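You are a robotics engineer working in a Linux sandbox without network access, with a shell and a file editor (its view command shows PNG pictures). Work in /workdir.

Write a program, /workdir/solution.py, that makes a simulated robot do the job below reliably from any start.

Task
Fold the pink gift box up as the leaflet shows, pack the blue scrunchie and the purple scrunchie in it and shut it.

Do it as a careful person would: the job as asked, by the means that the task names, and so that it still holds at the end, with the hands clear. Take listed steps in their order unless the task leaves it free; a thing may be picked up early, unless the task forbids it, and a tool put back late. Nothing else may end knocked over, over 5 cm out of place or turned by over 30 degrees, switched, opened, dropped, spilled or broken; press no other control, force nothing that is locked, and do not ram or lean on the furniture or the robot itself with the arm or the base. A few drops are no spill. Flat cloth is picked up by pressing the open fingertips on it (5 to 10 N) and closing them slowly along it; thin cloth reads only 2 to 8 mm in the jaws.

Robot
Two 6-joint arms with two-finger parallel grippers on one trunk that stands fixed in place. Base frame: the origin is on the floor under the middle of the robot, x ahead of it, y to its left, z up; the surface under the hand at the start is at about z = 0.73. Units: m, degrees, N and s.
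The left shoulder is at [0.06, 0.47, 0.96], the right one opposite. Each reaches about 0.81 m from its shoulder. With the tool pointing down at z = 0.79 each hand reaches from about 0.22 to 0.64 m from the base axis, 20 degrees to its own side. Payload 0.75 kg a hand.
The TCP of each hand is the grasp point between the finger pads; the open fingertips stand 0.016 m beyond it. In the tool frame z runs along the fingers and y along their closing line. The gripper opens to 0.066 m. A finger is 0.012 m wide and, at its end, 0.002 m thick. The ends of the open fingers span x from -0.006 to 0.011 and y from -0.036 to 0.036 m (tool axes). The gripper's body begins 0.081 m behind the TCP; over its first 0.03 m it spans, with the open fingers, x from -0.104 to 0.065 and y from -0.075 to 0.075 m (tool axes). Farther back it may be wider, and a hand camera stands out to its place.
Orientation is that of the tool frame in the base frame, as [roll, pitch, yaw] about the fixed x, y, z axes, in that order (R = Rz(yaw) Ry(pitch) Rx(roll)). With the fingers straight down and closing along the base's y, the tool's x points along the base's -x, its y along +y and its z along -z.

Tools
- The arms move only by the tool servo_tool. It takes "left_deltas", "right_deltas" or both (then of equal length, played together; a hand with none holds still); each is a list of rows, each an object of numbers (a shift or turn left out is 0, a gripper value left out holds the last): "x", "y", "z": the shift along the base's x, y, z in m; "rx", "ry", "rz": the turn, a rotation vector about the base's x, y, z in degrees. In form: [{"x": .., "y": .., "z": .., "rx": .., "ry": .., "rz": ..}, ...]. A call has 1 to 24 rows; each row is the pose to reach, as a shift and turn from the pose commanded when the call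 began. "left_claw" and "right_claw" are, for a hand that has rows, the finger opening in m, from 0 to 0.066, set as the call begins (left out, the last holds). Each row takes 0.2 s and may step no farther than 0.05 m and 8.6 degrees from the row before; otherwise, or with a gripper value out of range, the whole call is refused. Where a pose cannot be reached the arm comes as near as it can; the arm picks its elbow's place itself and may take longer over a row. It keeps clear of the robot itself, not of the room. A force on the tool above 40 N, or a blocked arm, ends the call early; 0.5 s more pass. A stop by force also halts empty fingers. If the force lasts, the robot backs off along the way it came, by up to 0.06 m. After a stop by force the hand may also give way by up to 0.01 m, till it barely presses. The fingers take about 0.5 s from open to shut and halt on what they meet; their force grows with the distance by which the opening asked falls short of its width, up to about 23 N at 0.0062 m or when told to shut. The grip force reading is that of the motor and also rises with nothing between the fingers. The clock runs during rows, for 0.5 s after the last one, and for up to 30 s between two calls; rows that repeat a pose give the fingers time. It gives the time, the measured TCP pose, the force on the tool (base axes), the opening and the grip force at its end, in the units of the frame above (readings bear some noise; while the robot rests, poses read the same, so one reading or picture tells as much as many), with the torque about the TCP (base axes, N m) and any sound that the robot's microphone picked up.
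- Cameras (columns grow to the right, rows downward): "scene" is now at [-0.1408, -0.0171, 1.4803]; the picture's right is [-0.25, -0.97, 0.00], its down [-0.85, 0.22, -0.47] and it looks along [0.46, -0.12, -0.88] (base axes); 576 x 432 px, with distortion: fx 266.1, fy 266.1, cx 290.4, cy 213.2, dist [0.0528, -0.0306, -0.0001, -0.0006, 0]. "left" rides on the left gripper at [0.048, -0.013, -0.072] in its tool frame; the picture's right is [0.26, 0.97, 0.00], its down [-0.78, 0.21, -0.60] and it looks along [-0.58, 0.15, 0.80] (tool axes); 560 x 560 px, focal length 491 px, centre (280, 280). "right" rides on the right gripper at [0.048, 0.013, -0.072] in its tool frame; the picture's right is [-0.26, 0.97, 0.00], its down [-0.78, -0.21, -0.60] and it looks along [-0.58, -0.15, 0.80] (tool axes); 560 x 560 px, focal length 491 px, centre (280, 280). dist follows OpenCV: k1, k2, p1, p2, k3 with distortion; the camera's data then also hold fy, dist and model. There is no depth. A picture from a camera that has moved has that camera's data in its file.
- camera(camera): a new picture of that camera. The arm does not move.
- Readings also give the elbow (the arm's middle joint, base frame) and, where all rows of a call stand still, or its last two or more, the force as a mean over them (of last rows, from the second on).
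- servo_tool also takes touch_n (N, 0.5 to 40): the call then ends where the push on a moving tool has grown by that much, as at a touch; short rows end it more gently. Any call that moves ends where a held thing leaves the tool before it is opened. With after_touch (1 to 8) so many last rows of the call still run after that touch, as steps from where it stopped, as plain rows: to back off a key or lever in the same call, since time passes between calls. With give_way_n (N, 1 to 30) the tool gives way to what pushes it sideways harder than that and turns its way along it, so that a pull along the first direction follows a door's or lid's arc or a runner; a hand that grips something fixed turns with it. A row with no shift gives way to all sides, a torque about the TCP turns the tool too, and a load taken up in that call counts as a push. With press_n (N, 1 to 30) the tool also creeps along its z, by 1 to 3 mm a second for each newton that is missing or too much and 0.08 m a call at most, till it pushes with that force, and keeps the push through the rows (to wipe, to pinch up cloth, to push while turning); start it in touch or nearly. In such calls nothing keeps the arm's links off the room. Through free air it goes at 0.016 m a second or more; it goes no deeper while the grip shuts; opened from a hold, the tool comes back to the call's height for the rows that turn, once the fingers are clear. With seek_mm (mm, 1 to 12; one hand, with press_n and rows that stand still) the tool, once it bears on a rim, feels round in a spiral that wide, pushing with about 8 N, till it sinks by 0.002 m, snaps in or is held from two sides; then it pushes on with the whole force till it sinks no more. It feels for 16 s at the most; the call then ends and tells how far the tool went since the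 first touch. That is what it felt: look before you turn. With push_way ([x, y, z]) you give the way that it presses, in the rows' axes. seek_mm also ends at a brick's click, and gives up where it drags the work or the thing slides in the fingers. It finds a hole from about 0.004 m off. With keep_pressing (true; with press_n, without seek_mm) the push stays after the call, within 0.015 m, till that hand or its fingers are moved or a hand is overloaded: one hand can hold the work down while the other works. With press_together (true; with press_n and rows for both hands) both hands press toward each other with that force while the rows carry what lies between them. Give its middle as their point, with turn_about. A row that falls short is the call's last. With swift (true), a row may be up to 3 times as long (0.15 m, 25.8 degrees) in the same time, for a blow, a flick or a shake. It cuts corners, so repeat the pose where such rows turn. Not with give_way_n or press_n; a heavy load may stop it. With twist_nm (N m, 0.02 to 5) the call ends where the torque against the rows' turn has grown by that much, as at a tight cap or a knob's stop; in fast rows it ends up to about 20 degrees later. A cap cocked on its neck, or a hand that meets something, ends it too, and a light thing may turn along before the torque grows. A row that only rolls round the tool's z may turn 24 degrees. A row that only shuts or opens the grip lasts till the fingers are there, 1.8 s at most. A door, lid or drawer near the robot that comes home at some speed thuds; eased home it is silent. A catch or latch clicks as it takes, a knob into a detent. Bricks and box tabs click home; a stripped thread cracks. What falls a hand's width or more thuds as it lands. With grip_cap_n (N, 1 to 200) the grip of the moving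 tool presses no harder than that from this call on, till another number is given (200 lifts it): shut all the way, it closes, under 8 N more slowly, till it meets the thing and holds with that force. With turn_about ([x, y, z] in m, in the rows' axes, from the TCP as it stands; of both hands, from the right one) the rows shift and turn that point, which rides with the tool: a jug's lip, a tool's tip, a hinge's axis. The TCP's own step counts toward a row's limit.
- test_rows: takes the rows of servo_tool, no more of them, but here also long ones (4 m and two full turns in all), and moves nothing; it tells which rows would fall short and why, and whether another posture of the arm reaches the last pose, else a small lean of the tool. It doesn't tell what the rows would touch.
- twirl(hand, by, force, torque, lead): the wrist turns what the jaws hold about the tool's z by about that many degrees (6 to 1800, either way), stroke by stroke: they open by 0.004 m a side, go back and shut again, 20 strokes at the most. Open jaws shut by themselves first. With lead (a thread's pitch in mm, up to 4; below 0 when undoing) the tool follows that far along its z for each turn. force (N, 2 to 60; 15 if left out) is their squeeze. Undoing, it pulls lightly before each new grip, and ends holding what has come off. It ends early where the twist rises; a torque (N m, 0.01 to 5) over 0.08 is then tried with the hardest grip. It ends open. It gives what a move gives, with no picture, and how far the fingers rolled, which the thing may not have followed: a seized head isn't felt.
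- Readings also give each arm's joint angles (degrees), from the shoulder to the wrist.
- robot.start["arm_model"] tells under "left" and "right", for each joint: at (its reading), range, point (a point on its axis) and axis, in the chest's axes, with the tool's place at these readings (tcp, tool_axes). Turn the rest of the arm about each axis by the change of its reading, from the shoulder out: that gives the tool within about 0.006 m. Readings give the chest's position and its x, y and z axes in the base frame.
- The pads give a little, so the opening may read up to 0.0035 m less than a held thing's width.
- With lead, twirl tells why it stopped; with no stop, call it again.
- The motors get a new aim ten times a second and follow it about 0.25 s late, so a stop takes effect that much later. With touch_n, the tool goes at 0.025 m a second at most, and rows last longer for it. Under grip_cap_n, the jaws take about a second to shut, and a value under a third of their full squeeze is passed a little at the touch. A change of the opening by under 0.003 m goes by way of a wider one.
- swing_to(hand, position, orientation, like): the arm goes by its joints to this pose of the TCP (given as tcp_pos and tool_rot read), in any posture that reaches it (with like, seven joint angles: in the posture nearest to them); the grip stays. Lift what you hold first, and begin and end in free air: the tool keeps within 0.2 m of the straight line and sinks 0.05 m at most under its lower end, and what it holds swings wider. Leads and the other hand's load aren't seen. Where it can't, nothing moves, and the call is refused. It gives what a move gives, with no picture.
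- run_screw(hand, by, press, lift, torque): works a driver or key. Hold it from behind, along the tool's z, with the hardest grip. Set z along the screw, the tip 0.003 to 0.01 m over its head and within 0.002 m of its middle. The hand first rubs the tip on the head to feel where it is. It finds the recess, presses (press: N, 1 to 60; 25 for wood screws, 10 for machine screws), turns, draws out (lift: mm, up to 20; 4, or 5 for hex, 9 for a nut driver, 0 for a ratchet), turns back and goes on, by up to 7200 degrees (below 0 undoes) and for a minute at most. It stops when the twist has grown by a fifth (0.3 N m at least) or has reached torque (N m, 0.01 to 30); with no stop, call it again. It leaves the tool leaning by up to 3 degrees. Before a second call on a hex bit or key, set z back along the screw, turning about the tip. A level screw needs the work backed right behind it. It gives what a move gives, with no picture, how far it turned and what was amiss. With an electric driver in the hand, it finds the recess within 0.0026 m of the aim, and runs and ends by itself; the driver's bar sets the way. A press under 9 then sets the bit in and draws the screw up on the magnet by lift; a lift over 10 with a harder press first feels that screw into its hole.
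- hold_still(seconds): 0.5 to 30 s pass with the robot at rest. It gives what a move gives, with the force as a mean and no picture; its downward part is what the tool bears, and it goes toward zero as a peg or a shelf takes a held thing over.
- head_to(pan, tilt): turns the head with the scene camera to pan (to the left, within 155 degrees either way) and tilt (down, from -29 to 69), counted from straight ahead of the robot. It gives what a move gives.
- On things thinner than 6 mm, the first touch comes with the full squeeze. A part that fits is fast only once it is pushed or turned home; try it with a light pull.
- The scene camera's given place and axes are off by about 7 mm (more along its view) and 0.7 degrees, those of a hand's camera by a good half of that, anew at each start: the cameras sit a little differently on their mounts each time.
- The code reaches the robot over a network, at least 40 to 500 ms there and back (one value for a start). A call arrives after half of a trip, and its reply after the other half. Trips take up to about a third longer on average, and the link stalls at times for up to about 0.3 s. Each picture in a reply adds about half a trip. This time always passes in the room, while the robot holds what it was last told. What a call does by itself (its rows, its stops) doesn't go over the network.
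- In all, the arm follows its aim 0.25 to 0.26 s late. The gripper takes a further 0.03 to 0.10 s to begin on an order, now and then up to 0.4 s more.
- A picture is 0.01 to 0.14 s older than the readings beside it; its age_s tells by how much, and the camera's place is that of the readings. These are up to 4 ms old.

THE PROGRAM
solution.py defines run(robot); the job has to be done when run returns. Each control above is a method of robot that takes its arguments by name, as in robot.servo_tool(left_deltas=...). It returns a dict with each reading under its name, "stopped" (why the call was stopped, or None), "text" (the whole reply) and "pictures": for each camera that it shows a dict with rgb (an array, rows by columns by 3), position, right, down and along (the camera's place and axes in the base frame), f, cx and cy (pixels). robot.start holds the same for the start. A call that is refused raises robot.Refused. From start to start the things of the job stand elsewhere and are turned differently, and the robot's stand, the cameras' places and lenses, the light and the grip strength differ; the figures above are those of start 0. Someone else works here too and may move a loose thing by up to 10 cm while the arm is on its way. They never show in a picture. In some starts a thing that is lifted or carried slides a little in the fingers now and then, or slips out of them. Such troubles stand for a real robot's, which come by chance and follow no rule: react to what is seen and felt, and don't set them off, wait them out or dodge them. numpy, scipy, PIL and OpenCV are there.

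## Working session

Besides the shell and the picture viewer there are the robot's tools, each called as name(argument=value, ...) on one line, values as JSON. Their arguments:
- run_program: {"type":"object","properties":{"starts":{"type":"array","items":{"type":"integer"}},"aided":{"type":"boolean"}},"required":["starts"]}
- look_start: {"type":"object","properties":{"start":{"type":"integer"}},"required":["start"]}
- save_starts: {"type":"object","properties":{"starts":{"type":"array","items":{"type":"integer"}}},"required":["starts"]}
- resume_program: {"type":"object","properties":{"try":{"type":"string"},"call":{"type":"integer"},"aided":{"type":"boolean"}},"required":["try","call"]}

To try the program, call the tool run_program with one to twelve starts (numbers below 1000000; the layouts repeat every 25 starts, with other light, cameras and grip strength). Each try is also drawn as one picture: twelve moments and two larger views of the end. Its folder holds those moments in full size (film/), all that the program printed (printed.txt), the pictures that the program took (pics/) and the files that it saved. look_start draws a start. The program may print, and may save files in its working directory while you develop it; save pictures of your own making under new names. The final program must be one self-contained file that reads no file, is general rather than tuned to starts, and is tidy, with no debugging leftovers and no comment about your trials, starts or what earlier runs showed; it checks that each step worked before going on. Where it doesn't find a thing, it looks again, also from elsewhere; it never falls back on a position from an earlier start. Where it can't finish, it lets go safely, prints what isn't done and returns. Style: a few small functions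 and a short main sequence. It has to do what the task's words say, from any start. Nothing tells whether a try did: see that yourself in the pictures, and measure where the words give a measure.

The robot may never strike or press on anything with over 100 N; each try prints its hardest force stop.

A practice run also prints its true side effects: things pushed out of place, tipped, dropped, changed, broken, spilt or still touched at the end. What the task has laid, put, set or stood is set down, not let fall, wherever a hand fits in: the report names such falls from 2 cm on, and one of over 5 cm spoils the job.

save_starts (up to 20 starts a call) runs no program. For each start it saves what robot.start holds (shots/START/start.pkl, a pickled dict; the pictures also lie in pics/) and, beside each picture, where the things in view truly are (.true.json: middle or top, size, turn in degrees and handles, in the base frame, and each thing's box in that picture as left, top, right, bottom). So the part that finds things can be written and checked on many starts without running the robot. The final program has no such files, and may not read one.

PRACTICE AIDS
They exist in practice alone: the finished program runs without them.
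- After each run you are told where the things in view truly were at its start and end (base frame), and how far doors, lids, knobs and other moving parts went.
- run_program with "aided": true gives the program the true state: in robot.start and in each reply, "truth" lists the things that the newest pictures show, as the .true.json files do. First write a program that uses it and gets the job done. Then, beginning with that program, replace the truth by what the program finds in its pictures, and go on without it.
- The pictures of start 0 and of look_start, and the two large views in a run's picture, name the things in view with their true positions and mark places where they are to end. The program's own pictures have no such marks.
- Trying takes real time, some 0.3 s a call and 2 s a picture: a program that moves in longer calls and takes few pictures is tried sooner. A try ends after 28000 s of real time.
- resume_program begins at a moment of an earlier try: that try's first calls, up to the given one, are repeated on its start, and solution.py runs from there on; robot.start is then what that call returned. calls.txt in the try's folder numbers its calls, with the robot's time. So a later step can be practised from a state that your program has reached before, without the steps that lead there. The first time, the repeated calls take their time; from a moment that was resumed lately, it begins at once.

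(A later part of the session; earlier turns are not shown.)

View /workdir/tmp/ends.png

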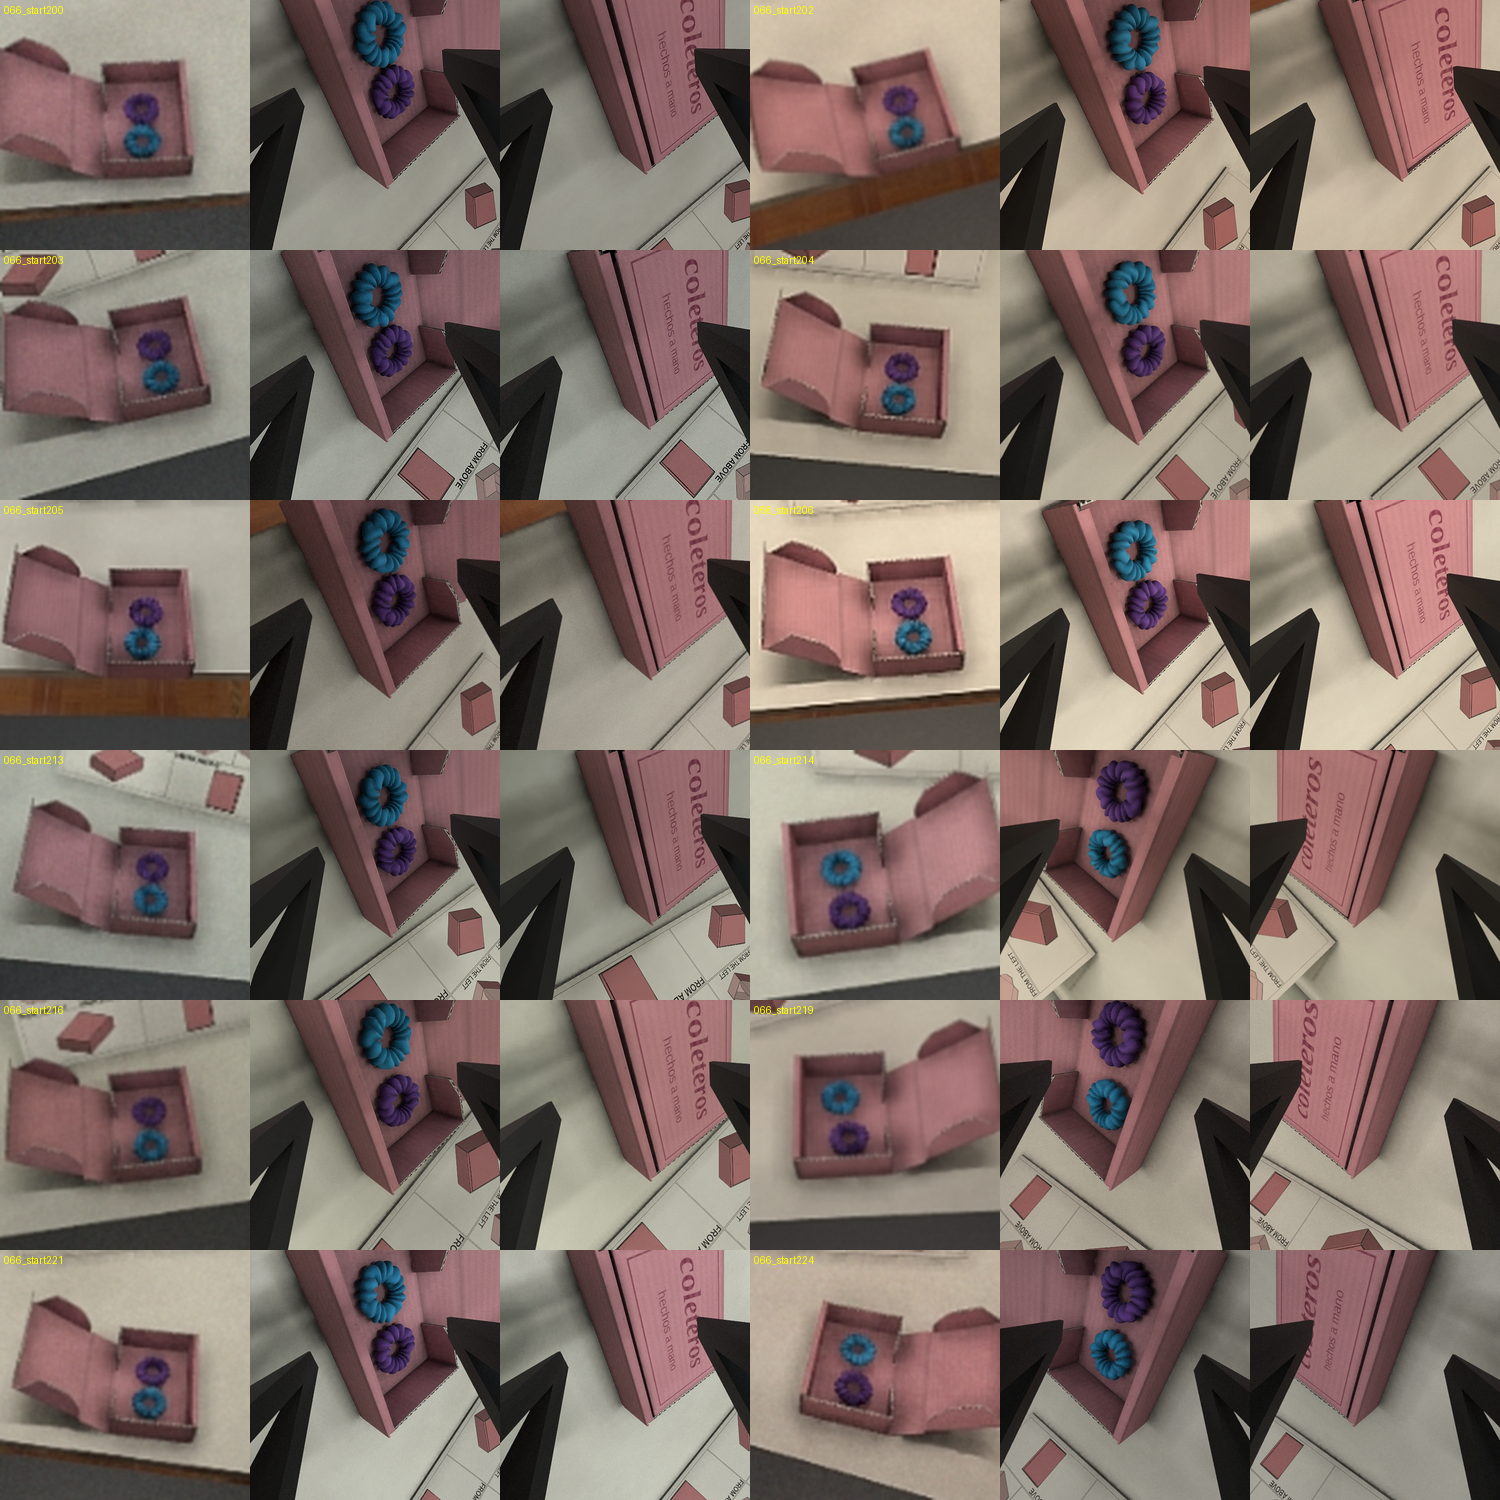

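run_program(starts=[301,307,308,309,310,311,312,315,317,318,320,322], aided=false)

```text
start 301: the program ran to its end; ended at 1288 s after 608 calls; force stops 0; side effects: none; picture: runs/067_start301/film.png
truly, at the start (base frame, m): pink gift box middle [0.421, 0.004, 0.731], turned 46.0 degrees; blue scrunchie middle [0.608, 0.21, 0.739], turned -83.0 degrees; pink gift box inside top [0.42, 0.005, 0.733], turned 46.0 degrees; purple scrunchie middle [0.291, -0.216, 0.739], turned 47.0 degrees; pink gift box left front ear middle [0.408, -0.138, 0.731], turned to -0.0 degrees (shut 90.0, open 0.0); pink gift box left side middle [0.344, -0.076, 0.731], turned to -0.0 degrees (shut 90.0, open 0.0); pink gift box front wall middle [0.485, -0.058, 0.731], turned to -0.0 degrees (shut 90.0, open 0.0); pink gift box wall top middle [0.505, -0.078, 0.731], turned to -0.0 degrees (shut 90.0, open 0.0); pink gift box inner wall middle [0.524, -0.097, 0.731], turned to -0.0 degrees (shut 90.0, open 0.0); pink gift box left back ear middle [0.281, -0.014, 0.731], turned to 0.0 degrees (shut 90.0, open 0.0); blue shorts middle [0.351, 0.571, 0.748], its own corners (two of the hem, then the upper outer ends) [[0.363, 0.688, 0.76], [0.351, 0.54, 0.731], [0.34, 0.614, 0.732], [0.403, 0.642, 0.766]], the middle of its top edge [0.397, 0.664, 0.732], 30% lying open; pink gift box back wall middle [0.358, 0.066, 0.731], turned to -0.0 degrees (shut 90.0, open 0.0); pink gift box right front ear middle [0.563, 0.021, 0.731], turned to -0.0 degrees (shut 90.0, open 0.0); pink gift box right side middle [0.499, 0.083, 0.731], turned to -0.0 degrees (shut 90.0, open 0.0); pink gift box left lid wing middle [0.226, 0.055, 0.731], turned to 0.0 degrees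 (shut 90.0, open 0.0); leaflet middle [0.723, -0.118, 0.863], turned -96.0 degrees
truly, at the end (base frame, m): blue shorts middle [0.351, 0.571, 0.748], its own corners (two of the hem, then the upper outer ends) [[0.363, 0.688, 0.76], [0.351, 0.54, 0.731], [0.34, 0.614, 0.732], [0.403, 0.642, 0.766]], the middle of its top edge [0.397, 0.664, 0.732], 30% lying open; pink gift box wall top middle [0.384, -0.102, 0.781], turned to 82.2 degrees (shut 90.0, open 0.0); pink gift box inner wall middle [0.384, -0.098, 0.757], turned to 96.9 degrees (shut 90.0, open 0.0); pink gift box lid flap middle [0.384, -0.094, 0.761], turned to 87.4 degrees (shut 90.0, open 0.0); pink gift box left side middle [0.298, -0.041, 0.756], turned to 89.9 degrees (shut 90.0, open 0.0); pink gift box left lid wing middle [0.304, -0.036, 0.763], turned to 94.5 degrees (shut 90.0, open 0.0); pink gift box lid middle [0.384, -0.034, 0.781], turned to 92.3 degrees (shut 90.0, open 0.0); folded blue shorts middle [0.599, 0.573, 0.753], turned -89.0 degrees; folded blue shorts middle [0.588, 0.562, 0.737], turned -91.0 degrees; pink gift box back wall middle [0.384, 0.024, 0.756], turned to 87.5 degrees (shut 90.0, open 0.0); pink gift box right lid wing middle [0.464, -0.037, 0.763], turned to 95.5 degrees (shut 90.0, open 0.0); pink gift box right side middle [0.47, -0.041, 0.756], turned to 91.4 degrees (shut 90.0, open 0.0)
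truly, parts that move: pink gift box left front ear turns from 90 (shut) to 0 (open) degrees: -0 at the start, -76.6 to 172 on the way, 89.6 at the end; pink gift box left side turns from 90 (shut) to 0 (open) degrees: -0 at the start, -0 to 160.8 on the way, 89.9 at the end; pink gift box front wall turns from 90 (shut) to 0 (open) degrees: -0 at the start, -0.2 to 90.7 on the way, 89.5 at the end; pink gift box wall top turns from 90 (shut) to 0 (open) degrees: -0 at the start, -0.2 to 83.5 on the way, 82.2 at the end; pink gift box inner wall turns from 90 (shut) to 0 (open) degrees: -0 at the start, -0 to 153.4 on the way, 96.9 at the end; pink gift box left back ear turns from 90 (shut) to 0 (open) degrees: 0 at the start, -77.5 to 172 on the way, 91 at the end; pink gift box back wall turns from 90 (shut) to 0 (open) degrees: -0 at the start, -1.1 to 90.7 on the way, 87.5 at the end; pink gift box right front ear turns from 90 (shut) to 0 (open) degrees: -0 at the start, -77.8 to 172 on the way, 89.6 at the end

start 307: the program ran to its end; ended at 1088 s after 597 calls; force stops 0; side effects: none; picture: runs/067_start307/film.png
truly, at the start (base frame, m): pink gift box middle [0.402, -0.063, 0.731], turned 33.0 degrees; blue scrunchie middle [0.48, 0.177, 0.739], turned -125.0 degrees; pink gift box inside top [0.401, -0.061, 0.733], turned 33.0 degrees; purple scrunchie middle [0.343, -0.372, 0.739], turned 104.0 degrees; pink gift box lid middle [0.308, 0.081, 0.731], turned to -0.0 degrees (shut 90.0, open 0.0); pink gift box back wall middle [0.353, 0.012, 0.731], turned to -0.0 degrees (shut 90.0, open 0.0); pink gift box right lid wing middle [0.39, 0.139, 0.731], turned to 0.0 degrees (shut 90.0, open 0.0); pink gift box right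 back ear middle [0.446, 0.072, 0.731], turned to 0.0 degrees (shut 90.0, open 0.0); pink gift box lid flap middle [0.264, 0.147, 0.731], turned to 0.0 degrees (shut 90.0, open 0.0); pink gift box left lid wing middle [0.222, 0.029, 0.731], turned to 0.0 degrees (shut 90.0, open 0.0); pink gift box left front ear middle [0.359, -0.199, 0.731], turned to -0.0 degrees (shut 90.0, open 0.0); pink gift box left back ear middle [0.261, -0.05, 0.731], turned to 0.0 degrees (shut 90.0, open 0.0); pink gift box inner wall middle [0.482, -0.183, 0.731], turned to -0.0 degrees (shut 90.0, open 0.0); pink gift box right side middle [0.495, -0.001, 0.731], turned to -0.0 degrees (shut 90.0, open 0.0); pink gift box wall top middle [0.466, -0.16, 0.731], turned to -0.0 degrees (shut 90.0, open 0.0); pink gift box front wall middle [0.451, -0.137, 0.731], turned to -0.0 degrees (shut 90.0, open 0.0)
truly, at the end (base frame, m): blue shorts middle [0.351, 0.471, 0.748], its own corners (two of the hem, then the upper outer ends) [[0.363, 0.588, 0.76], [0.351, 0.44, 0.731], [0.34, 0.514, 0.732], [0.403, 0.542, 0.766]], the middle of its top edge [0.397, 0.564, 0.732], 30% lying open; pink gift box wall top middle [0.38, -0.103, 0.781], turned to 78.8 degrees (shut 90.0, open 0.0); pink gift box inner wall middle [0.38, -0.099, 0.758], turned to 100.2 degrees (shut 90.0, open 0.0); pink gift box lid flap middle [0.38, -0.094, 0.758], turned to 86.2 degrees (shut 90.0, open 0.0); folded blue shorts middle [0.599, 0.473, 0.753], turned -89.0 degrees; folded blue shorts middle [0.588, 0.462, 0.737], turned -91.0 degrees; pink gift box left side middle [0.294, -0.042, 0.756], turned to 89.8 degrees (shut 90.0, open 0.0); pink gift box left lid wing middle [0.299, -0.037, 0.761], turned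 to 93.8 degrees (shut 90.0, open 0.0); pink gift box lid middle [0.38, -0.035, 0.779], turned to 93.5 degrees (shut 90.0, open 0.0); pink gift box back wall middle [0.38, 0.023, 0.756], turned to 87.6 degrees (shut 90.0, open 0.0); pink gift box right lid wing middle [0.461, -0.037, 0.761], turned to 93.5 degrees (shut 90.0, open 0.0); pink gift box right side middle [0.466, -0.042, 0.756], turned to 91.4 degrees (shut 90.0, open 0.0)
truly, parts that move: pink gift box lid turns from 90 (shut) to 0 (open) degrees: -0 at the start, -0.2 to 93.5 on the way, 93.5 at the end; pink gift box back wall turns from 90 (shut) to 0 (open) degrees: -0 at the start, -1 to 90.7 on the way, 87.6 at the end; pink gift box right lid wing turns from 90 (shut) to 0 (open) degrees: 0 at the start, 0 to 172 on the way, 93.5 at the end; pink gift box right back ear turns from 90 (shut) to 0 (open) degrees: 0 at the start, -78.8 to 171.7 on the way, 91 at the end; pink gift box lid flap turns from 90 (shut) to 0 (open) degrees: 0 at the start, 0 to 145.1 on the way, 86.2 at the end; pink gift box left lid wing turns from 90 (shut) to 0 (open) degrees: 0 at the start, 0 to 172 on the way, 93.8 at the end; pink gift box left front ear turns from 90 (shut) to 0 (open) degrees: -0 at the start, -74.9 to 172 on the way, 89.6 at the end; pink gift box left back ear turns from 90 (shut) to 0 (open) degrees: 0 at the start, -77.5 to 172 on the way, 90.3 at the end

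start 308: the program ran to its end; ended at 957 s after 551 calls; force stops 0; side effects: none; picture: runs/067_start308/film.png
truly, at the start (base frame, m): pink gift box middle [0.424, -0.109, 0.731], turned -8.0 degrees; blue scrunchie middle [0.603, 0.128, 0.739], turned 148.0 degrees; pink gift box inside top [0.424, -0.107, 0.733], turned -8.0 degrees; purple scrunchie middle [0.496, -0.373, 0.739], turned 30.0 degrees; pink gift box left lid wing middle [0.35, 0.079, 0.731], turned to 0.0 degrees (shut 90.0, open 0.0); pink gift box left back ear middle [0.327, -0.006, 0.731], turned to 0.0 degrees (shut 90.0, open 0.0); pink gift box lid middle [0.449, 0.061, 0.731], turned to -0.0 degrees (shut 90.0, open 0.0); pink gift box back wall middle [0.437, -0.021, 0.731], turned to -0.0 degrees (shut 90.0, open 0.0); pink gift box lid flap middle [0.461, 0.139, 0.731], turned to 0.0 degrees (shut 90.0, open 0.0); pink gift box left side middle [0.314, -0.093, 0.731], turned to -0.0 degrees (shut 90.0, open 0.0); pink gift box inner wall middle [0.402, -0.252, 0.731], turned to -0.0 degrees (shut 90.0, open 0.0); pink gift box wall top middle [0.406, -0.225, 0.731], turned to -0.0 degrees (shut 90.0, open 0.0); pink gift box front wall middle [0.41, -0.197, 0.731], turned to -0.0 degrees (shut 90.0, open 0.0); pink gift box right lid wing middle [0.548, 0.049, 0.731], turned to 0.0 degrees (shut 90.0, open 0.0); pink gift box right front ear middle [0.52, -0.214, 0.731], turned to -0.0 degrees (shut 90.0, open 0.0); pink gift box right back ear middle [0.546, -0.038, 0.731], turned to 0.0 degrees (shut 90.0, open 0.0)
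truly, at the end (base frame, m): blue shorts middle [0.401, 0.521, 0.748], its own corners (two of the hem, then the upper outer ends) [[0.413, 0.638, 0.76], [0.401, 0.49, 0.731], [0.39, 0.564, 0.732], [0.453, 0.592, 0.766]], the middle of its top edge [0.447, 0.614, 0.732], 30% lying open; pink gift box wall top middle [0.37, -0.106, 0.781], turned to 83.2 degrees (shut 90.0, open 0.0); pink gift box inner wall middle [0.37, -0.102, 0.757], turned to 95.9 degrees (shut 90.0, open 0.0); pink gift box lid flap middle [0.37, -0.098, 0.761], turned to 87.3 degrees (shut 90.0, open 0.0); pink gift box left side middle [0.285, -0.044, 0.756], turned to 89.9 degrees (shut 90.0, open 0.0); pink gift box left lid wing middle [0.29, -0.04, 0.763], turned to 93.9 degrees (shut 90.0, open 0.0); pink gift box lid middle [0.371, -0.038, 0.781], turned to 92.4 degrees (shut 90.0, open 0.0); folded blue shorts middle [0.649, 0.523, 0.753], turned -89.0 degrees; folded blue shorts middle [0.638, 0.512, 0.737], turned -91.0 degrees; pink gift box right lid wing middle [0.452, -0.042, 0.762], turned to 93.8 degrees (shut 90.0, open 0.0); pink gift box right side middle [0.457, -0.046, 0.756], turned to 91.4 degrees (shut 90.0, open 0.0); pink gift box back wall middle [0.372, 0.02, 0.756], turned to 87.5 degrees (shut 90.0, open 0.0)
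truly, parts that move: pink gift box left lid wing turns from 90 (shut) to 0 (open) degrees: 0 at the start, 0 to 172 on the way, 93.9 at the end; pink gift box left back ear turns from 90 (shut) to 0 (open) degrees: 0 at the start, -77.5 to 172 on the way, 90.7 at the end; pink gift box lid turns from 90 (shut) to 0 (open) degrees: -0 at the start, -0.2 to 92.6 on the way, 92.4 at the end; pink gift box back wall turns from 90 (shut) to 0 (open) degrees: -0 at the start, -1.1 to 90.7 on the way, 87.5 at the end; pink gift box lid flap turns from 90 (shut) to 0 (open) degrees: 0 at the start, 0 to 140.1 on the way, 87.3 at the end; pink gift box left side turns from 90 (shut) to 0 (open) degrees: -0 at the start, -0 to 160.8 on the way, 89.9 at the end; pink gift box inner wall turns from 90 (shut) to 0 (open) degrees: -0 at the start, -0 to 153 on the way, 95.9 at the end; pink gift box wall top turns from 90 (shut) to 0 (open) degrees: -0 at the start, -0.2 to 84.1 on the way, 83.2 at the end

start 309: the program ran to its end; ended at 1001 s after 566 calls; force stops 0; side effects: none; picture: runs/067_start309/film.png
truly, at the start (base frame, m): pink gift box middle [0.432, -0.013, 0.731], turned 23.0 degrees; blue scrunchie middle [0.486, 0.321, 0.739], turned -123.0 degrees; pink gift box inside top [0.432, -0.012, 0.733], turned 23.0 degrees; purple scrunchie middle [0.562, -0.31, 0.739], turned 28.0 degrees; pink gift box lid middle [0.365, 0.146, 0.731], turned to -0.0 degrees (shut 90.0, open 0.0); pink gift box left front ear middle [0.365, -0.139, 0.731], turned to -0.0 degrees (shut 90.0, open 0.0); pink gift box left lid wing middle [0.272, 0.109, 0.731], turned to 0.0 degrees (shut 90.0, open 0.0); pink gift box back wall middle [0.398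, 0.069, 0.731], turned to -0.0 degrees (shut 90.0, open 0.0); pink gift box lid flap middle [0.334, 0.218, 0.731], turned to 0.0 degrees (shut 90.0, open 0.0); pink gift box left back ear middle [0.296, 0.025, 0.731], turned to 0.0 degrees (shut 90.0, open 0.0); pink gift box inner wall middle [0.488, -0.146, 0.731], turned to -0.0 degrees (shut 90.0, open 0.0); pink gift box wall top middle [0.478, -0.121, 0.731], turned to -0.0 degrees (shut 90.0, open 0.0); pink gift box front wall middle [0.467, -0.095, 0.731], turned to -0.0 degrees (shut 90.0, open 0.0); pink gift box right lid wing middle [0.456, 0.187, 0.731], turned to 0.0 degrees (shut 90.0, open 0.0); pink gift box left side middle [0.33, -0.056, 0.731], turned to -0.0 degrees (shut 90.0, open 0.0); pink gift box right back ear middle [0.5, 0.111, 0.731], turned to 0.0 degrees (shut 90.0, open 0.0)
truly, at the end (base frame, m): blue shorts middle [0.401, 0.571, 0.748], its own corners (two of the hem, then the upper outer ends) [[0.413, 0.688, 0.76], [0.401, 0.54, 0.731], [0.39, 0.614, 0.732], [0.453, 0.642, 0.766]], the middle of its top edge [0.447, 0.664, 0.732], 30% lying open; pink gift box wall top middle [0.372, -0.116, 0.781], turned to 79.5 degrees (shut 90.0, open 0.0); pink gift box front wall middle [0.372, -0.12, 0.756], turned to 89.5 degrees (shut 90.0, open 0.0); pink gift box inner wall middle [0.372, -0.112, 0.758], turned to 99.5 degrees (shut 90.0, open 0.0); pink gift box lid flap middle [0.372, -0.108, 0.762], turned to 87.7 degrees (shut 90.0, open 0.0); pink gift box left side middle [0.287, -0.054, 0.756], turned to 89.8 degrees (shut 90.0, open 0.0); pink gift box left lid wing middle [0.293, -0.05, 0.763], turned to 93.8 degrees (shut 90.0, open 0.0); pink gift box lid middle [0.374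, -0.048, 0.781], turned to 92.0 degrees (shut 90.0, open 0.0); pink gift box right lid wing middle [0.454, -0.053, 0.763], turned to 93.3 degrees (shut 90.0, open 0.0); pink gift box right side middle [0.459, -0.057, 0.756], turned to 91.4 degrees (shut 90.0, open 0.0); pink gift box back wall middle [0.375, 0.01, 0.756], turned to 87.5 degrees (shut 90.0, open 0.0); folded blue shorts middle [0.649, 0.573, 0.753], turned -89.0 degrees; folded blue shorts middle [0.638, 0.562, 0.737], turned -91.0 degrees
truly, parts that move: pink gift box lid turns from 90 (shut) to 0 (open) degrees: -0 at the start, -0.2 to 92.6 on the way, 92 at the end; pink gift box left front ear turns from 90 (shut) to 0 (open) degrees: -0 at the start, -74.6 to 172 on the way, 89.6 at the end; pink gift box left lid wing turns from 90 (shut) to 0 (open) degrees: 0 at the start, 0 to 172 on the way, 93.8 at the end; pink gift box back wall turns from 90 (shut) to 0 (open) degrees: -0 at the start, -1 to 90.7 on the way, 87.5 at the end; pink gift box lid flap turns from 90 (shut) to 0 (open) degrees: 0 at the start, 0 to 141.1 on the way, 87.7 at the end; pink gift box left back ear turns from 90 (shut) to 0 (open) degrees: 0 at the start, -76.5 to 172 on the way, 90.7 at the end; pink gift box inner wall turns from 90 (shut) to 0 (open) degrees: -0 at the start, -0 to 154.9 on the way, 99.5 at the end; pink gift box wall top turns from 90 (shut) to 0 (open) degrees: -0 at the start, -0.1 to 81.2 on the way, 79.5 at the end

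start 310: the program ran to its end; ended at 1174 s after 668 calls; force stops 0; side effects: none; picture: runs/067_start310/film.png
truly, at the start (base frame, m): pink gift box middle [0.338, 0.017, 0.731], turned 42.0 degrees; blue scrunchie middle [0.397, 0.248, 0.739], turned -91.0 degrees; pink gift box inside top [0.337, 0.018, 0.733], turned 42.0 degrees; purple scrunchie middle [0.369, -0.265, 0.739], turned -25.0 degrees; pink gift box left front ear middle [0.316, -0.124, 0.731], turned to -0.0 degrees (shut 90.0, open 0.0); pink gift box inner wall middle [0.434, -0.09, 0.731], turned to -0.0 degrees (shut 90.0, open 0.0); pink gift box wall top middle [0.416, -0.07, 0.731], turned to -0.0 degrees (shut 90.0, open 0.0); pink gift box front wall middle [0.397, -0.049, 0.731], turned to -0.0 degrees (shut 90.0, open 0.0); pink gift box left side middle [0.255, -0.057, 0.731], turned to 0.0 degrees (shut 90.0, open 0.0); pink gift box back wall middle [0.279, 0.083, 0.731], turned to -0.0 degrees (shut 90.0, open 0.0); pink gift box lid middle [0.223, 0.145, 0.731], turned to -0.0 degrees (shut 90.0, open 0.0); pink gift box right back ear middle [0.362, 0.157, 0.731], turned to 0.0 degrees (shut 90.0, open 0.0); pink gift box right lid wing middle [0.295, 0.214, 0.731], turned to 0.0 degrees (shut 90.0, open 0.0); pink gift box right front ear middle [0.481, 0.024, 0.731], turned to -0.0 degrees (shut 90.0, open 0.0); pink gift box lid flap middle [0.17, 0.204, 0.731], turned to 0.0 degrees (shut 90.0, open 0.0); pink gift box right side middle [0.421, 0.091, 0.731], turned to -0.0 degrees (shut 90.0, open 0.0)
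truly, at the end (base frame, m): blue shorts middle [0.301, 0.571, 0.748], its own corners (two of the hem, then the upper outer ends) [[0.313, 0.688, 0.76], [0.301, 0.54, 0.731], [0.29, 0.614, 0.732], [0.353, 0.642, 0.766]], the middle of its top edge [0.347, 0.664, 0.732], 30% lying open; pink gift box wall top middle [0.381, -0.102, 0.781], turned to 80.3 degrees (shut 90.0, open 0.0); pink gift box inner wall middle [0.381, -0.098, 0.758], turned to 98.8 degrees (shut 90.0, open 0.0); pink gift box lid flap middle [0.381, -0.094, 0.763], turned to 88.2 degrees (shut 90.0, open 0.0); folded blue shorts middle [0.549, 0.573, 0.753], turned -89.0 degrees; folded blue shorts middle [0.538, 0.562, 0.737], turned -91.0 degrees; pink gift box left side middle [0.294, -0.041, 0.756], turned to 89.8 degrees (shut 90.0, open 0.0); pink gift box left lid wing middle [0.3, -0.037, 0.764], turned to 94.5 degrees (shut 90.0, open 0.0); pink gift box lid middle [0.38, -0.034, 0.782], turned to 91.3 degrees (shut 90.0, open 0.0); pink gift box back wall middle [0.38, 0.024, 0.756], turned to 87.4 degrees (shut 90.0, open 0.0); pink gift box right lid wing middle [0.461, -0.037, 0.764], turned to 93.9 degrees (shut 90.0, open 0.0)
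truly, parts that move: pink gift box left front ear turns from 90 (shut) to 0 (open) degrees: -0 at the start, -76 to 172 on the way, 89.6 at the end; pink gift box inner wall turns from 90 (shut) to 0 (open) degrees: -0 at the start, -0 to 154 on the way, 98.8 at the end; pink gift box wall top turns from 90 (shut) to 0 (open) degrees: -0 at the start, -0.2 to 85.4 on the way, 80.3 at the end; pink gift box front wall turns from 90 (shut) to 0 (open) degrees: -0 at the start, -0.2 to 90.6 on the way, 89.5 at the end; pink gift box left side turns from 90 (shut) to 0 (open) degrees: 0 at the start, 0 to 160.9 on the way, 89.8 at the end; pink gift box back wall turns from 90 (shut) to 0 (open) degrees: -0 at the start, -0.9 to 90.7 on the way, 87.4 at the end; pink gift box lid turns from 90 (shut) to 0 (open) degrees: -0 at the start, -0.5 to 92.6 on the way, 91.3 at the end; pink gift box right back ear turns from 90 (shut) to 0 (open) degrees: 0 at the start, -77.6 to 172 on the way, 91.2 at the end

start 311: the program ran to its end; ended at 1126 s after 560 calls; force stops 0; side effects: none; picture: runs/067_start311/film.png
truly, at the start (base frame, m): pink gift box middle [0.396, -0.097, 0.731], turned 14.0 degrees; blue scrunchie middle [0.481, 0.373, 0.739], turned 119.0 degrees; pink gift box inside top [0.396, -0.095, 0.733], turned 14.0 degrees; purple scrunchie middle [0.455, -0.324, 0.739], turned -163.0 degrees; pink gift box left front ear middle [0.311, -0.211, 0.731], turned to -0.0 degrees (shut 90.0, open 0.0); pink gift box front wall middle [0.418, -0.183, 0.731], turned to -0.0 degrees (shut 90.0, open 0.0); pink gift box wall top middle [0.425, -0.21, 0.731], turned to -0.0 degrees (shut 90.0, open 0.0); pink gift box inner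 wall middle [0.432, -0.236, 0.731], turned to -0.0 degrees (shut 90.0, open 0.0); pink gift box left side middle [0.289, -0.124, 0.731], turned to -0.0 degrees (shut 90.0, open 0.0); pink gift box lid flap middle [0.334, 0.147, 0.731], turned to 0.0 degrees (shut 90.0, open 0.0); pink gift box lid middle [0.354, 0.07, 0.731], turned to -0.0 degrees (shut 90.0, open 0.0); pink gift box left lid wing middle [0.256, 0.048, 0.731], turned to 0.0 degrees (shut 90.0, open 0.0); pink gift box right lid wing middle [0.45, 0.098, 0.731], turned to 0.0 degrees (shut 90.0, open 0.0); pink gift box right front ear middle [0.526, -0.157, 0.731], turned to -0.0 degrees (shut 90.0, open 0.0); pink gift box back wall middle [0.375, -0.011, 0.731], turned to -0.0 degrees (shut 90.0, open 0.0); pink gift box left back ear middle [0.267, -0.039, 0.731], turned to 0.0 degrees (shut 90.0, open 0.0)
truly, at the end (base frame, m): blue shorts middle [0.351, 0.571, 0.748], its own corners (two of the hem, then the upper outer ends) [[0.363, 0.688, 0.76], [0.351, 0.54, 0.731], [0.34, 0.614, 0.732], [0.403, 0.642, 0.766]], the middle of its top edge [0.397, 0.664, 0.732], 30% lying open; pink gift box wall top middle [0.381, -0.105, 0.781], turned to 81.2 degrees (shut 90.0, open 0.0); pink gift box front wall middle [0.381, -0.109, 0.756], turned to 89.5 degrees (shut 90.0, open 0.0); pink gift box inner wall middle [0.381, -0.102, 0.757], turned to 97.8 degrees (shut 90.0, open 0.0); pink gift box lid flap middle [0.381, -0.097, 0.762], turned to 87.7 degrees (shut 90.0, open 0.0); folded blue shorts middle [0.599, 0.573, 0.753], turned -89.0 degrees; folded blue shorts middle [0.588, 0.562, 0.737], turned -91.0 degrees; pink gift box left side middle [0.294, -0.044, 0.756], turned to 89.9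 degrees (shut 90.0, open 0.0); pink gift box left lid wing middle [0.3, -0.04, 0.763], turned to 94.4 degrees (shut 90.0, open 0.0); pink gift box lid middle [0.381, -0.037, 0.781], turned to 91.9 degrees (shut 90.0, open 0.0); pink gift box back wall middle [0.381, 0.021, 0.756], turned to 87.5 degrees (shut 90.0, open 0.0); pink gift box right lid wing middle [0.461, -0.041, 0.763], turned to 95.1 degrees (shut 90.0, open 0.0); pink gift box right side middle [0.467, -0.045, 0.756], turned to 91.4 degrees (shut 90.0, open 0.0)
truly, parts that move: pink gift box left front ear turns from 90 (shut) to 0 (open) degrees: -0 at the start, -72.7 to 172 on the way, 89.6 at the end; pink gift box front wall turns from 90 (shut) to 0 (open) degrees: -0 at the start, -0.2 to 90.6 on the way, 89.5 at the end; pink gift box wall top turns from 90 (shut) to 0 (open) degrees: -0 at the start, -0.2 to 82.8 on the way, 81.2 at the end; pink gift box inner wall turns from 90 (shut) to 0 (open) degrees: -0 at the start, -0 to 154.6 on the way, 97.8 at the end; pink gift box left side turns from 90 (shut) to 0 (open) degrees: -0 at the start, -0 to 160.4 on the way, 89.9 at the end; pink gift box lid flap turns from 90 (shut) to 0 (open) degrees: 0 at the start, 0 to 144.7 on the way, 87.7 at the end; pink gift box lid turns from 90 (shut) to 0 (open) degrees: -0 at the start, -0.2 to 92.6 on the way, 91.9 at the end; pink gift box left lid wing turns from 90 (shut) to 0 (open) degrees: 0 at the start, 0 to 172 on the way, 94.4 at the end

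start 312: the program ran to its end; ended at 993 s after 588 calls; force stops 0; side effects: none; picture: runs/067_start312/film.png
truly, at the start (base frame, m): pink gift box middle [0.372, 0.119, 0.731], turned 168.0 degrees; blue scrunchie middle [0.441, 0.359, 0.739], turned -101.0 degrees; pink gift box inside top [0.372, 0.117, 0.733], turned 168.0 degrees; purple scrunchie middle [0.368, -0.211, 0.739], turned 59.0 degrees; pink gift box inner wall middle [0.401, 0.26, 0.731], turned to -0.0 degrees (shut 90.0, open 0.0); pink gift box right lid wing middle [0.239, -0.033, 0.731], turned to 0.0 degrees (shut 90.0, open 0.0); pink gift box lid middle [0.337, -0.05, 0.731], turned to -0.0 degrees (shut 90.0, open 0.0); pink gift box wall top middle [0.396, 0.233, 0.731], turned to -0.0 degrees (shut 90.0, open 0.0); pink gift box back wall middle [0.354, 0.032, 0.731], turned to -0.0 degrees (shut 90.0, open 0.0); pink gift box right back ear middle [0.246, 0.055, 0.731], turned to 0.0 degrees (shut 90.0, open 0.0); pink gift box front wall middle [0.39, 0.206, 0.731], turned to -0.0 degrees (shut 90.0, open 0.0); pink gift box lid flap middle [0.322, -0.127, 0.731], turned to 0.0 degrees (shut 90.0, open 0.0); pink gift box left front ear middle [0.499, 0.184, 0.731], turned to -0.0 degrees (shut 90.0, open 0.0); pink gift box right front ear middle [0.282, 0.229, 0.731], turned to -0.0 degrees (shut 90.0, open 0.0); pink gift box left lid wing middle [0.435, -0.073, 0.731], turned to 0.0 degrees (shut 90.0, open 0.0); pink gift box right side middle [0.263, 0.141, 0.731], turned to -0.0 degrees (shut 90.0, open 0.0)
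truly, at the end (base frame, m): blue shorts middle [0.301, 0.621, 0.748], its own corners (two of the hem, then the upper outer ends) [[0.313, 0.738, 0.76], [0.301, 0.59, 0.731], [0.29, 0.664, 0.732], [0.353, 0.692, 0.766]], the middle of its top edge [0.347, 0.714, 0.732], 30% lying open; pink gift box wall top middle [0.38, 0.102, 0.781], turned to 80.1 degrees (shut 90.0, open 0.0); pink gift box front wall middle [0.379, 0.105, 0.756], turned to 89.5 degrees (shut 90.0, open 0.0); pink gift box inner wall middle [0.38, 0.098, 0.758], turned to 98.9 degrees (shut 90.0, open 0.0); pink gift box lid flap middle [0.38, 0.093, 0.761], turned to 87.3 degrees (shut 90.0, open 0.0); folded blue shorts middle [0.549, 0.623, 0.753], turned -89.0 degrees; folded blue shorts middle [0.538, 0.612, 0.737], turned -91.0 degrees; pink gift box right side middle [0.294, 0.04, 0.756], turned to 89.8 degrees (shut 90.0, open 0.0); pink gift box right lid wing middle [0.299, 0.036, 0.763], turned to 93.4 degrees (shut 90.0, open 0.0); pink gift box lid middle [0.38, 0.034, 0.781], turned to 92.3 degrees (shut 90.0, open 0.0); pink gift box back wall middle [0.381, -0.025, 0.756], turned to 87.5 degrees (shut 90.0, open 0.0); pink gift box left lid wing middle [0.461, 0.037, 0.763], turned to 93.4 degrees (shut 90.0, open 0.0); pink gift box left side middle [0.466, 0.041, 0.756], turned to 91.4 degrees (shut 90.0, open 0.0)
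truly, parts that move: pink gift box inner wall turns from 90 (shut) to 0 (open) degrees: -0 at the start, -0 to 151.4 on the way, 98.9 at the end; pink gift box right lid wing turns from 90 (shut) to 0 (open) degrees: 0 at the start, 0 to 172 on the way, 93.4 at the end; pink gift box lid turns from 90 (shut) to 0 (open) degrees: -0 at the start, -0.5 to 92.8 on the way, 92.3 at the end; pink gift box wall top turns from 90 (shut) to 0 (open) degrees: -0 at the start, -0.4 to 81.7 on the way, 80.1 at the end; pink gift box back wall turns from 90 (shut) to 0 (open) degrees: -0 at the start, -0.8 to 90.6 on the way, 87.5 at the end; pink gift box right back ear turns from 90 (shut) to 0 (open) degrees: 0 at the start, -73.4 to 172 on the way, 90.5 at the end; pink gift box front wall turns from 90 (shut) to 0 (open) degrees: -0 at the start, -0.2 to 90.6 on the way, 89.5 at the end; pink gift box lid flap turns from 90 (shut) to 0 (open) degrees: 0 at the start, 0 to 141.6 on the way, 87.3 at the end

start 315: the program ran to its end; ended at 1097 s after 576 calls; force stops 0; side effects: none; picture: runs/067_start315/film.png
truly, at the start (base frame, m): pink gift box middle [0.456, 0.099, 0.731], turned 14.0 degrees; blue scrunchie middle [0.62, 0.323, 0.739], turned 111.0 degrees; pink gift box inside top [0.455, 0.101, 0.733], turned 14.0 degrees; purple scrunchie middle [0.595, -0.165, 0.739], turned 66.0 degrees; blue shorts middle [0.401, 0.571, 0.748], its own corners (two of the hem, then the upper outer ends) [[0.413, 0.688, 0.76], [0.401, 0.54, 0.731], [0.39, 0.614, 0.732], [0.453, 0.642, 0.766]], the middle of its top edge [0.447, 0.664, 0.732], 30% lying open
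truly, at the end (base frame, m): blue shorts middle [0.401, 0.571, 0.748], its own corners (two of the hem, then the upper outer ends) [[0.413, 0.688, 0.76], [0.401, 0.54, 0.731], [0.39, 0.614, 0.732], [0.453, 0.642, 0.766]], the middle of its top edge [0.447, 0.664, 0.732], 30% lying open; pink gift box wall top middle [0.378, -0.107, 0.781], turned to 80.2 degrees (shut 90.0, open 0.0); pink gift box front wall middle [0.378, -0.111, 0.756], turned to 89.5 degrees (shut 90.0, open 0.0); pink gift box inner wall middle [0.378, -0.104, 0.758], turned to 98.8 degrees (shut 90.0, open 0.0); pink gift box lid flap middle [0.378, -0.099, 0.762], turned to 87.7 degrees (shut 90.0, open 0.0); pink gift box left side middle [0.293, -0.045, 0.756], turned to 90.0 degrees (shut 90.0, open 0.0); pink gift box left lid wing middle [0.298, -0.041, 0.763], turned to 94.1 degrees (shut 90.0, open 0.0); pink gift box lid middle [0.379, -0.039, 0.781], turned to 91.9 degrees (shut 90.0, open 0.0); pink gift box right lid wing middle [0.459, -0.044, 0.763], turned to 95.3 degrees (shut 90.0, open 0.0); pink gift box right side middle [0.465, -0.048, 0.756], turned to 91.4 degrees (shut 90.0, open 0.0); pink gift box back wall middle [0.38, 0.019, 0.756], turned to 87.5 degrees (shut 90.0, open 0.0); folded blue shorts middle [0.649, 0.573, 0.753], turned -89.0 degrees; folded blue shorts middle [0.638, 0.562, 0.737], turned -91.0 degrees
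truly, parts that move: pink gift box lid flap turns from 90 (shut) to 0 (open) degrees: 0 at the start, 0 to 144.8 on the way, 87.7 at the end; pink gift box left lid wing turns from 90 (shut) to 0 (open) degrees: 0 at the start, 0 to 172 on the way, 94.1 at the end; pink gift box lid turns from 90 (shut) to 0 (open) degrees: -0 at the start, -0.2 to 92.6 on the way, 91.9 at the end; pink gift box left back ear turns from 90 (shut) to 0 (open) degrees: 0 at the start, -77.6 to 172 on the way, 90.8 at the end; pink gift box right lid wing turns from 90 (shut) to 0 (open) degrees: 0 at the start, 0 to 172 on the way, 95.3 at the end; pink gift box back wall turns from 90 (shut) to 0 (open) degrees: -0 at the start, -0.9 to 90.7 on the way, 87.5 at the end; pink gift box right back ear turns from 90 (shut) to 0 (open) degrees: 0 at the start, -77.4 to 171.7 on the way, 91.5 at the end; pink gift box left side turns from 90 (shut) to 0 (open) degrees: -0 at the start, -0 to 160.9 on the way, 90 at the end

start 317: the program ran to its end; ended at 1082 s after 575 calls; force stops 0; side effects: none; picture: runs/067_start317/film.png
truly, at the start (base frame, m): pink gift box middle [0.399, -0.029, 0.731], turned 172.0 degrees; blue scrunchie middle [0.441, 0.269, 0.739], turned 91.0 degrees; pink gift box inside top [0.399, -0.031, 0.733], turned 172.0 degrees; purple scrunchie middle [0.648, -0.208, 0.739], turned -22.0 degrees; pink gift box inner wall middle [0.42, 0.114, 0.731], turned to 0.0 degrees (shut 90.0, open 0.0); pink gift box wall top middle [0.416, 0.086, 0.731], turned to -0.0 degrees (shut 90.0, open 0.0); pink gift box right front ear middle [0.302, 0.076, 0.731], turned to -0.0 degrees (shut 90.0, open 0.0); pink gift box front wall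 middle [0.412, 0.059, 0.731], turned to -0.0 degrees (shut 90.0, open 0.0); pink gift box left front ear middle [0.522, 0.044, 0.731], turned to -0.0 degrees (shut 90.0, open 0.0); pink gift box right side middle [0.289, -0.013, 0.731], turned to -0.0 degrees (shut 90.0, open 0.0); leaflet middle [0.704, 0.131, 0.863], turned -96.0 degrees; pink gift box left side middle [0.509, -0.045, 0.731], turned to -0.0 degrees (shut 90.0, open 0.0); pink gift box right back ear middle [0.276, -0.1, 0.731], turned to 0.0 degrees (shut 90.0, open 0.0); pink gift box back wall middle [0.386, -0.117, 0.731], turned to -0.0 degrees (shut 90.0, open 0.0); pink gift box left back ear middle [0.496, -0.133, 0.731], turned to 0.0 degrees (shut 90.0, open 0.0)
truly, at the end (base frame, m): pink gift box middle [0.376, 0.045, 0.731], turned -179.0 degrees; blue shorts middle [0.401, 0.621, 0.748], its own corners (two of the hem, then the upper outer ends) [[0.413, 0.738, 0.76], [0.402, 0.59, 0.731], [0.39, 0.664, 0.732], [0.453, 0.692, 0.766]], the middle of its top edge [0.447, 0.714, 0.732], 30% lying open; pink gift box wall top middle [0.375, 0.106, 0.781], turned to 79.5 degrees (shut 90.0, open 0.0); pink gift box front wall middle [0.375, 0.109, 0.756], turned to 89.5 degrees (shut 90.0, open 0.0); pink gift box inner wall middle [0.375, 0.102, 0.758], turned to 99.5 degrees (shut 90.0, open 0.0); pink gift box lid flap middle [0.375, 0.097, 0.76], turned to 87.2 degrees (shut 90.0, open 0.0); pink gift box right side middle [0.289, 0.044, 0.756], turned to 89.8 degrees (shut 90.0, open 0.0); pink gift box right lid wing middle [0.295, 0.04, 0.762], turned to 94.6 degrees (shut 90.0, open 0.0); pink gift box lid middle [0.376, 0.038, 0.78], turned to 92.5 degrees (shut 90.0, open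 0.0); pink gift box left lid wing middle [0.456, 0.041, 0.762], turned to 94.5 degrees (shut 90.0, open 0.0); pink gift box left side middle [0.461, 0.045, 0.756], turned to 91.4 degrees (shut 90.0, open 0.0); pink gift box back wall middle [0.376, -0.021, 0.756], turned to 87.5 degrees (shut 90.0, open 0.0)
truly, parts that move: pink gift box inner wall turns from 90 (shut) to 0 (open) degrees: 0 at the start, 0 to 154.1 on the way, 99.5 at the end; pink gift box wall top turns from 90 (shut) to 0 (open) degrees: -0 at the start, -0.2 to 83.1 on the way, 79.5 at the end; pink gift box right front ear turns from 90 (shut) to 0 (open) degrees: -0 at the start, -76.5 to 172 on the way, 89.6 at the end; pink gift box front wall turns from 90 (shut) to 0 (open) degrees: -0 at the start, -0.2 to 90.7 on the way, 89.5 at the end; pink gift box left front ear turns from 90 (shut) to 0 (open) degrees: -0 at the start, -76.5 to 172 on the way, 89.6 at the end; pink gift box right side turns from 90 (shut) to 0 (open) degrees: -0 at the start, -0 to 160.9 on the way, 89.8 at the end; pink gift box left side turns from 90 (shut) to 0 (open) degrees: -0 at the start, -0 to 160.5 on the way, 91.4 at the end; pink gift box right back ear turns from 90 (shut) to 0 (open) degrees: 0 at the start, -77.5 to 172 on the way, 90.9 at the end

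start 318: the program ran to its end; ended at 1011 s after 568 calls; force stops 0; side effects: none; picture: runs/067_start318/film.png
truly, at the start (base frame, m): pink gift box middle [0.433, -0.084, 0.731], turned 30.0 degrees; blue scrunchie middle [0.326, 0.331, 0.739], turned -96.0 degrees; pink gift box inside top [0.433, -0.083, 0.733], turned 30.0 degrees; purple scrunchie middle [0.563, -0.293, 0.739], turned -179.0 degrees; pink gift box right lid wing middle [0.434, 0.117, 0.731], turned to 0.0 degrees (shut 90.0, open 0.0); pink gift box lid middle [0.348, 0.065, 0.731], turned to -0.0 degrees (shut 90.0, open 0.0); pink gift box lid flap middle [0.309, 0.134, 0.731], turned to -0.0 degrees (shut 90.0, open 0.0); pink gift box right back ear middle [0.486, 0.047, 0.731], turned to 0.0 degrees (shut 90.0, open 0.0); pink gift box back wall middle [0.389, -0.007, 0.731], turned to -0.0 degrees (shut 90.0, open 0.0); pink gift box left lid wing middle [0.26, 0.018, 0.731], turned to 0.0 degrees (shut 90.0, open 0.0); pink gift box right side middle [0.53, -0.029, 0.731], turned to -0.0 degrees (shut 90.0, open 0.0); pink gift box left side middle [0.337, -0.139, 0.731], turned to -0.0 degrees (shut 90.0, open 0.0); pink gift box left back ear middle [0.293, -0.063, 0.731], turned to 0.0 degrees (shut 90.0, open 0.0); pink gift box left front ear middle [0.382, -0.218, 0.731], turned to -0.0 degrees (shut 90.0, open 0.0); pink gift box front wall middle [0.478, -0.161, 0.731], turned to -0.0 degrees (shut 90.0, open 0.0); pink gift box wall top middle [0.491, -0.186, 0.731], turned to -0.0 degrees (shut 90.0, open 0.0)
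truly, at the end (base frame, m): blue shorts middle [0.401, 0.571, 0.748], its own corners (two of the hem, then the upper outer ends) [[0.413, 0.688, 0.76], [0.401, 0.54, 0.731], [0.39, 0.614, 0.732], [0.453, 0.642, 0.766]], the middle of its top edge [0.447, 0.664, 0.732], 30% lying open; pink gift box wall top middle [0.378, -0.11, 0.781], turned to 81.1 degrees (shut 90.0, open 0.0); pink gift box front wall middle [0.378, -0.113, 0.756], turned to 89.5 degrees (shut 90.0, open 0.0); pink gift box inner wall middle [0.377, -0.106, 0.757], turned to 97.9 degrees (shut 90.0, open 0.0); pink gift box lid flap middle [0.377, -0.101, 0.76], turned to 87.2 degrees (shut 90.0, open 0.0); pink gift box left side middle [0.29, -0.05, 0.756], turned to 89.9 degrees (shut 90.0, open 0.0); pink gift box left lid wing middle [0.296, -0.046, 0.762], turned to 93.7 degrees (shut 90.0, open 0.0); pink gift box lid middle [0.376, -0.042, 0.78], turned to 92.4 degrees (shut 90.0, open 0.0); pink gift box right lid wing middle [0.457, -0.043, 0.762], turned to 93.4 degrees (shut 90.0, open 0.0); pink gift box right side middle [0.462, -0.047, 0.756], turned to 91.4 degrees (shut 90.0, open 0.0); pink gift box back wall middle [0.375, 0.016, 0.756], turned to 87.5 degrees (shut 90.0, open 0.0); folded blue shorts middle [0.649, 0.573, 0.753], turned -89.0 degrees; folded blue shorts middle [0.638, 0.562, 0.737], turned -91.0 degrees
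truly, parts that move: pink gift box right lid wing turns from 90 (shut) to 0 (open) degrees: 0 at the start, 0 to 172 on the way, 93.4 at the end; pink gift box lid turns from 90 (shut) to 0 (open) degrees: -0 at the start, -0.2 to 92.8 on the way, 92.4 at the end; pink gift box lid flap turns from 90 (shut) to 0 (open) degrees: -0 at the start, -0 to 141.4 on the way, 87.2 at the end; pink gift box right back ear turns from 90 (shut) to 0 (open) degrees: 0 at the start, -78 to 172 on the way, 91.3 at the end; pink gift box back wall turns from 90 (shut) to 0 (open) degrees: -0 at the start, -1 to 90.6 on the way, 87.5 at the end; pink gift box left lid wing turns from 90 (shut) to 0 (open) degrees: 0 at the start, 0 to 172 on the way, 93.7 at the end; pink gift box right side turns from 90 (shut) to 0 (open) degrees: -0 at the start, -0 to 161 on the way, 91.4 at the end; pink gift box left side turns from 90 (shut) to 0 (open) degrees: -0 at the start, -0 to 160.8 on the way, 89.9 at the end

start 320: the program ran to its end; ended at 1038 s after 592 calls; force stops 0; side effects: none; picture: runs/067_start320/film.png
truly, at the start (base frame, m): pink gift box middle [0.395, 0.099, 0.731], turned -176.0 degrees; blue scrunchie middle [0.39, 0.346, 0.739], turned -11.0 degrees; pink gift box inside top [0.395, 0.097, 0.733], turned -176.0 degrees; purple scrunchie middle [0.333, -0.274, 0.739], turned 178.0 degrees; pink gift box right lid wing middle [0.307, -0.082, 0.731], turned to 0.0 degrees (shut 90.0, open 0.0); pink gift box lid middle [0.407, -0.073, 0.731], turned to -0.0 degrees (shut 90.0, open 0.0); pink gift box right back ear middle [0.29, 0.004, 0.731], turned to 0.0 degrees (shut 90.0, open 0.0); pink gift box back wall middle [0.401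, 0.011, 0.731], turned to -0.0 degrees (shut 90.0, open 0.0); pink gift box lid flap middle [0.412, -0.152, 0.731], turned to 0.0 degrees (shut 90.0, open 0.0); pink gift box right side middle [0.284, 0.092, 0.731], turned to -0.0 degrees (shut 90.0, open 0.0); pink gift box left lid wing middle [0.507, -0.069, 0.731], turned to 0.0 degrees (shut 90.0, open 0.0); pink gift box left back ear middle [0.512, 0.018, 0.731], turned to 0.0 degrees (shut 90.0, open 0.0); pink gift box inner wall middle [0.386, 0.243, 0.731], turned to -0.0 degrees (shut 90.0, open 0.0); pink gift box left side middle [0.506, 0.106, 0.731], turned to -0.0 degrees (shut 90.0, open 0.0); pink gift box wall top middle [0.387, 0.215, 0.731], turned to -0.0 degrees (shut 90.0, open 0.0); pink gift box front wall middle [0.389, 0.188, 0.731], turned to -0.0 degrees (shut 90.0, open 0.0)
truly, at the end (base frame, m): pink gift box middle [0.369, 0.045, 0.731], turned -180.0 degrees; blue shorts middle [0.351, 0.621, 0.748], its own corners (two of the hem, then the upper outer ends) [[0.363, 0.738, 0.76], [0.352, 0.59, 0.731], [0.34, 0.664, 0.732], [0.403, 0.692, 0.766]], the middle of its top edge [0.397, 0.714, 0.732], 30% lying open; pink gift box wall top middle [0.369, 0.106, 0.781], turned to 78.6 degrees (shut 90.0, open 0.0); pink gift box front wall middle [0.368, 0.109, 0.756], turned to 89.5 degrees (shut 90.0, open 0.0); pink gift box inner wall middle [0.369, 0.102, 0.758], turned to 100.4 degrees (shut 90.0, open 0.0); pink gift box lid flap middle [0.369, 0.098, 0.761], turned to 87.3 degrees (shut 90.0, open 0.0); pink gift box right side middle [0.282, 0.044, 0.756], turned to 89.9 degrees (shut 90.0, open 0.0); pink gift box right lid wing middle [0.288, 0.04, 0.762], turned to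 94.3 degrees (shut 90.0, open 0.0); pink gift box lid middle [0.369, 0.038, 0.781], turned to 92.4 degrees (shut 90.0, open 0.0); folded blue shorts middle [0.6, 0.623, 0.753], turned -89.0 degrees; pink gift box left lid wing middle [0.449, 0.041, 0.763], turned to 94.1 degrees (shut 90.0, open 0.0); folded blue shorts middle [0.588, 0.612, 0.737], turned -91.0 degrees; pink gift box left side middle [0.455, 0.045, 0.756], turned to 91.4 degrees (shut 90.0, open 0.0); pink gift box back wall middle [0.369, -0.02, 0.756], turned to 87.5 degrees (shut 90.0, open 0.0)
truly, parts that move: pink gift box right lid wing turns from 90 (shut) to 0 (open) degrees: 0 at the start, 0 to 172 on the way, 94.3 at the end; pink gift box lid turns from 90 (shut) to 0 (open) degrees: -0 at the start, -0.1 to 92.6 on the way, 92.4 at the end; pink gift box right back ear turns from 90 (shut) to 0 (open) degrees: 0 at the start, -77.6 to 172 on the way, 90.7 at the end; pink gift box back wall turns from 90 (shut) to 0 (open) degrees: -0 at the start, -1.2 to 90.6 on the way, 87.5 at the end; pink gift box lid flap turns from 90 (shut) to 0 (open) degrees: 0 at the start, 0 to 143.6 on the way, 87.3 at the end; pink gift box right side turns from 90 (shut) to 0 (open) degrees: -0 at the start, -0 to 160.9 on the way, 89.9 at the end; pink gift box left lid wing turns from 90 (shut) to 0 (open) degrees: 0 at the start, 0 to 172 on the way, 94.1 at the end; pink gift box left back ear turns from 90 (shut) to 0 (open) degrees: 0 at the start, -77.6 to 172 on the way, 91.3 at the end

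start 322: the program ran to its end; ended at 1047 s after 563 calls; force stops 0; side effects: none; picture: runs/067_start322/film.png
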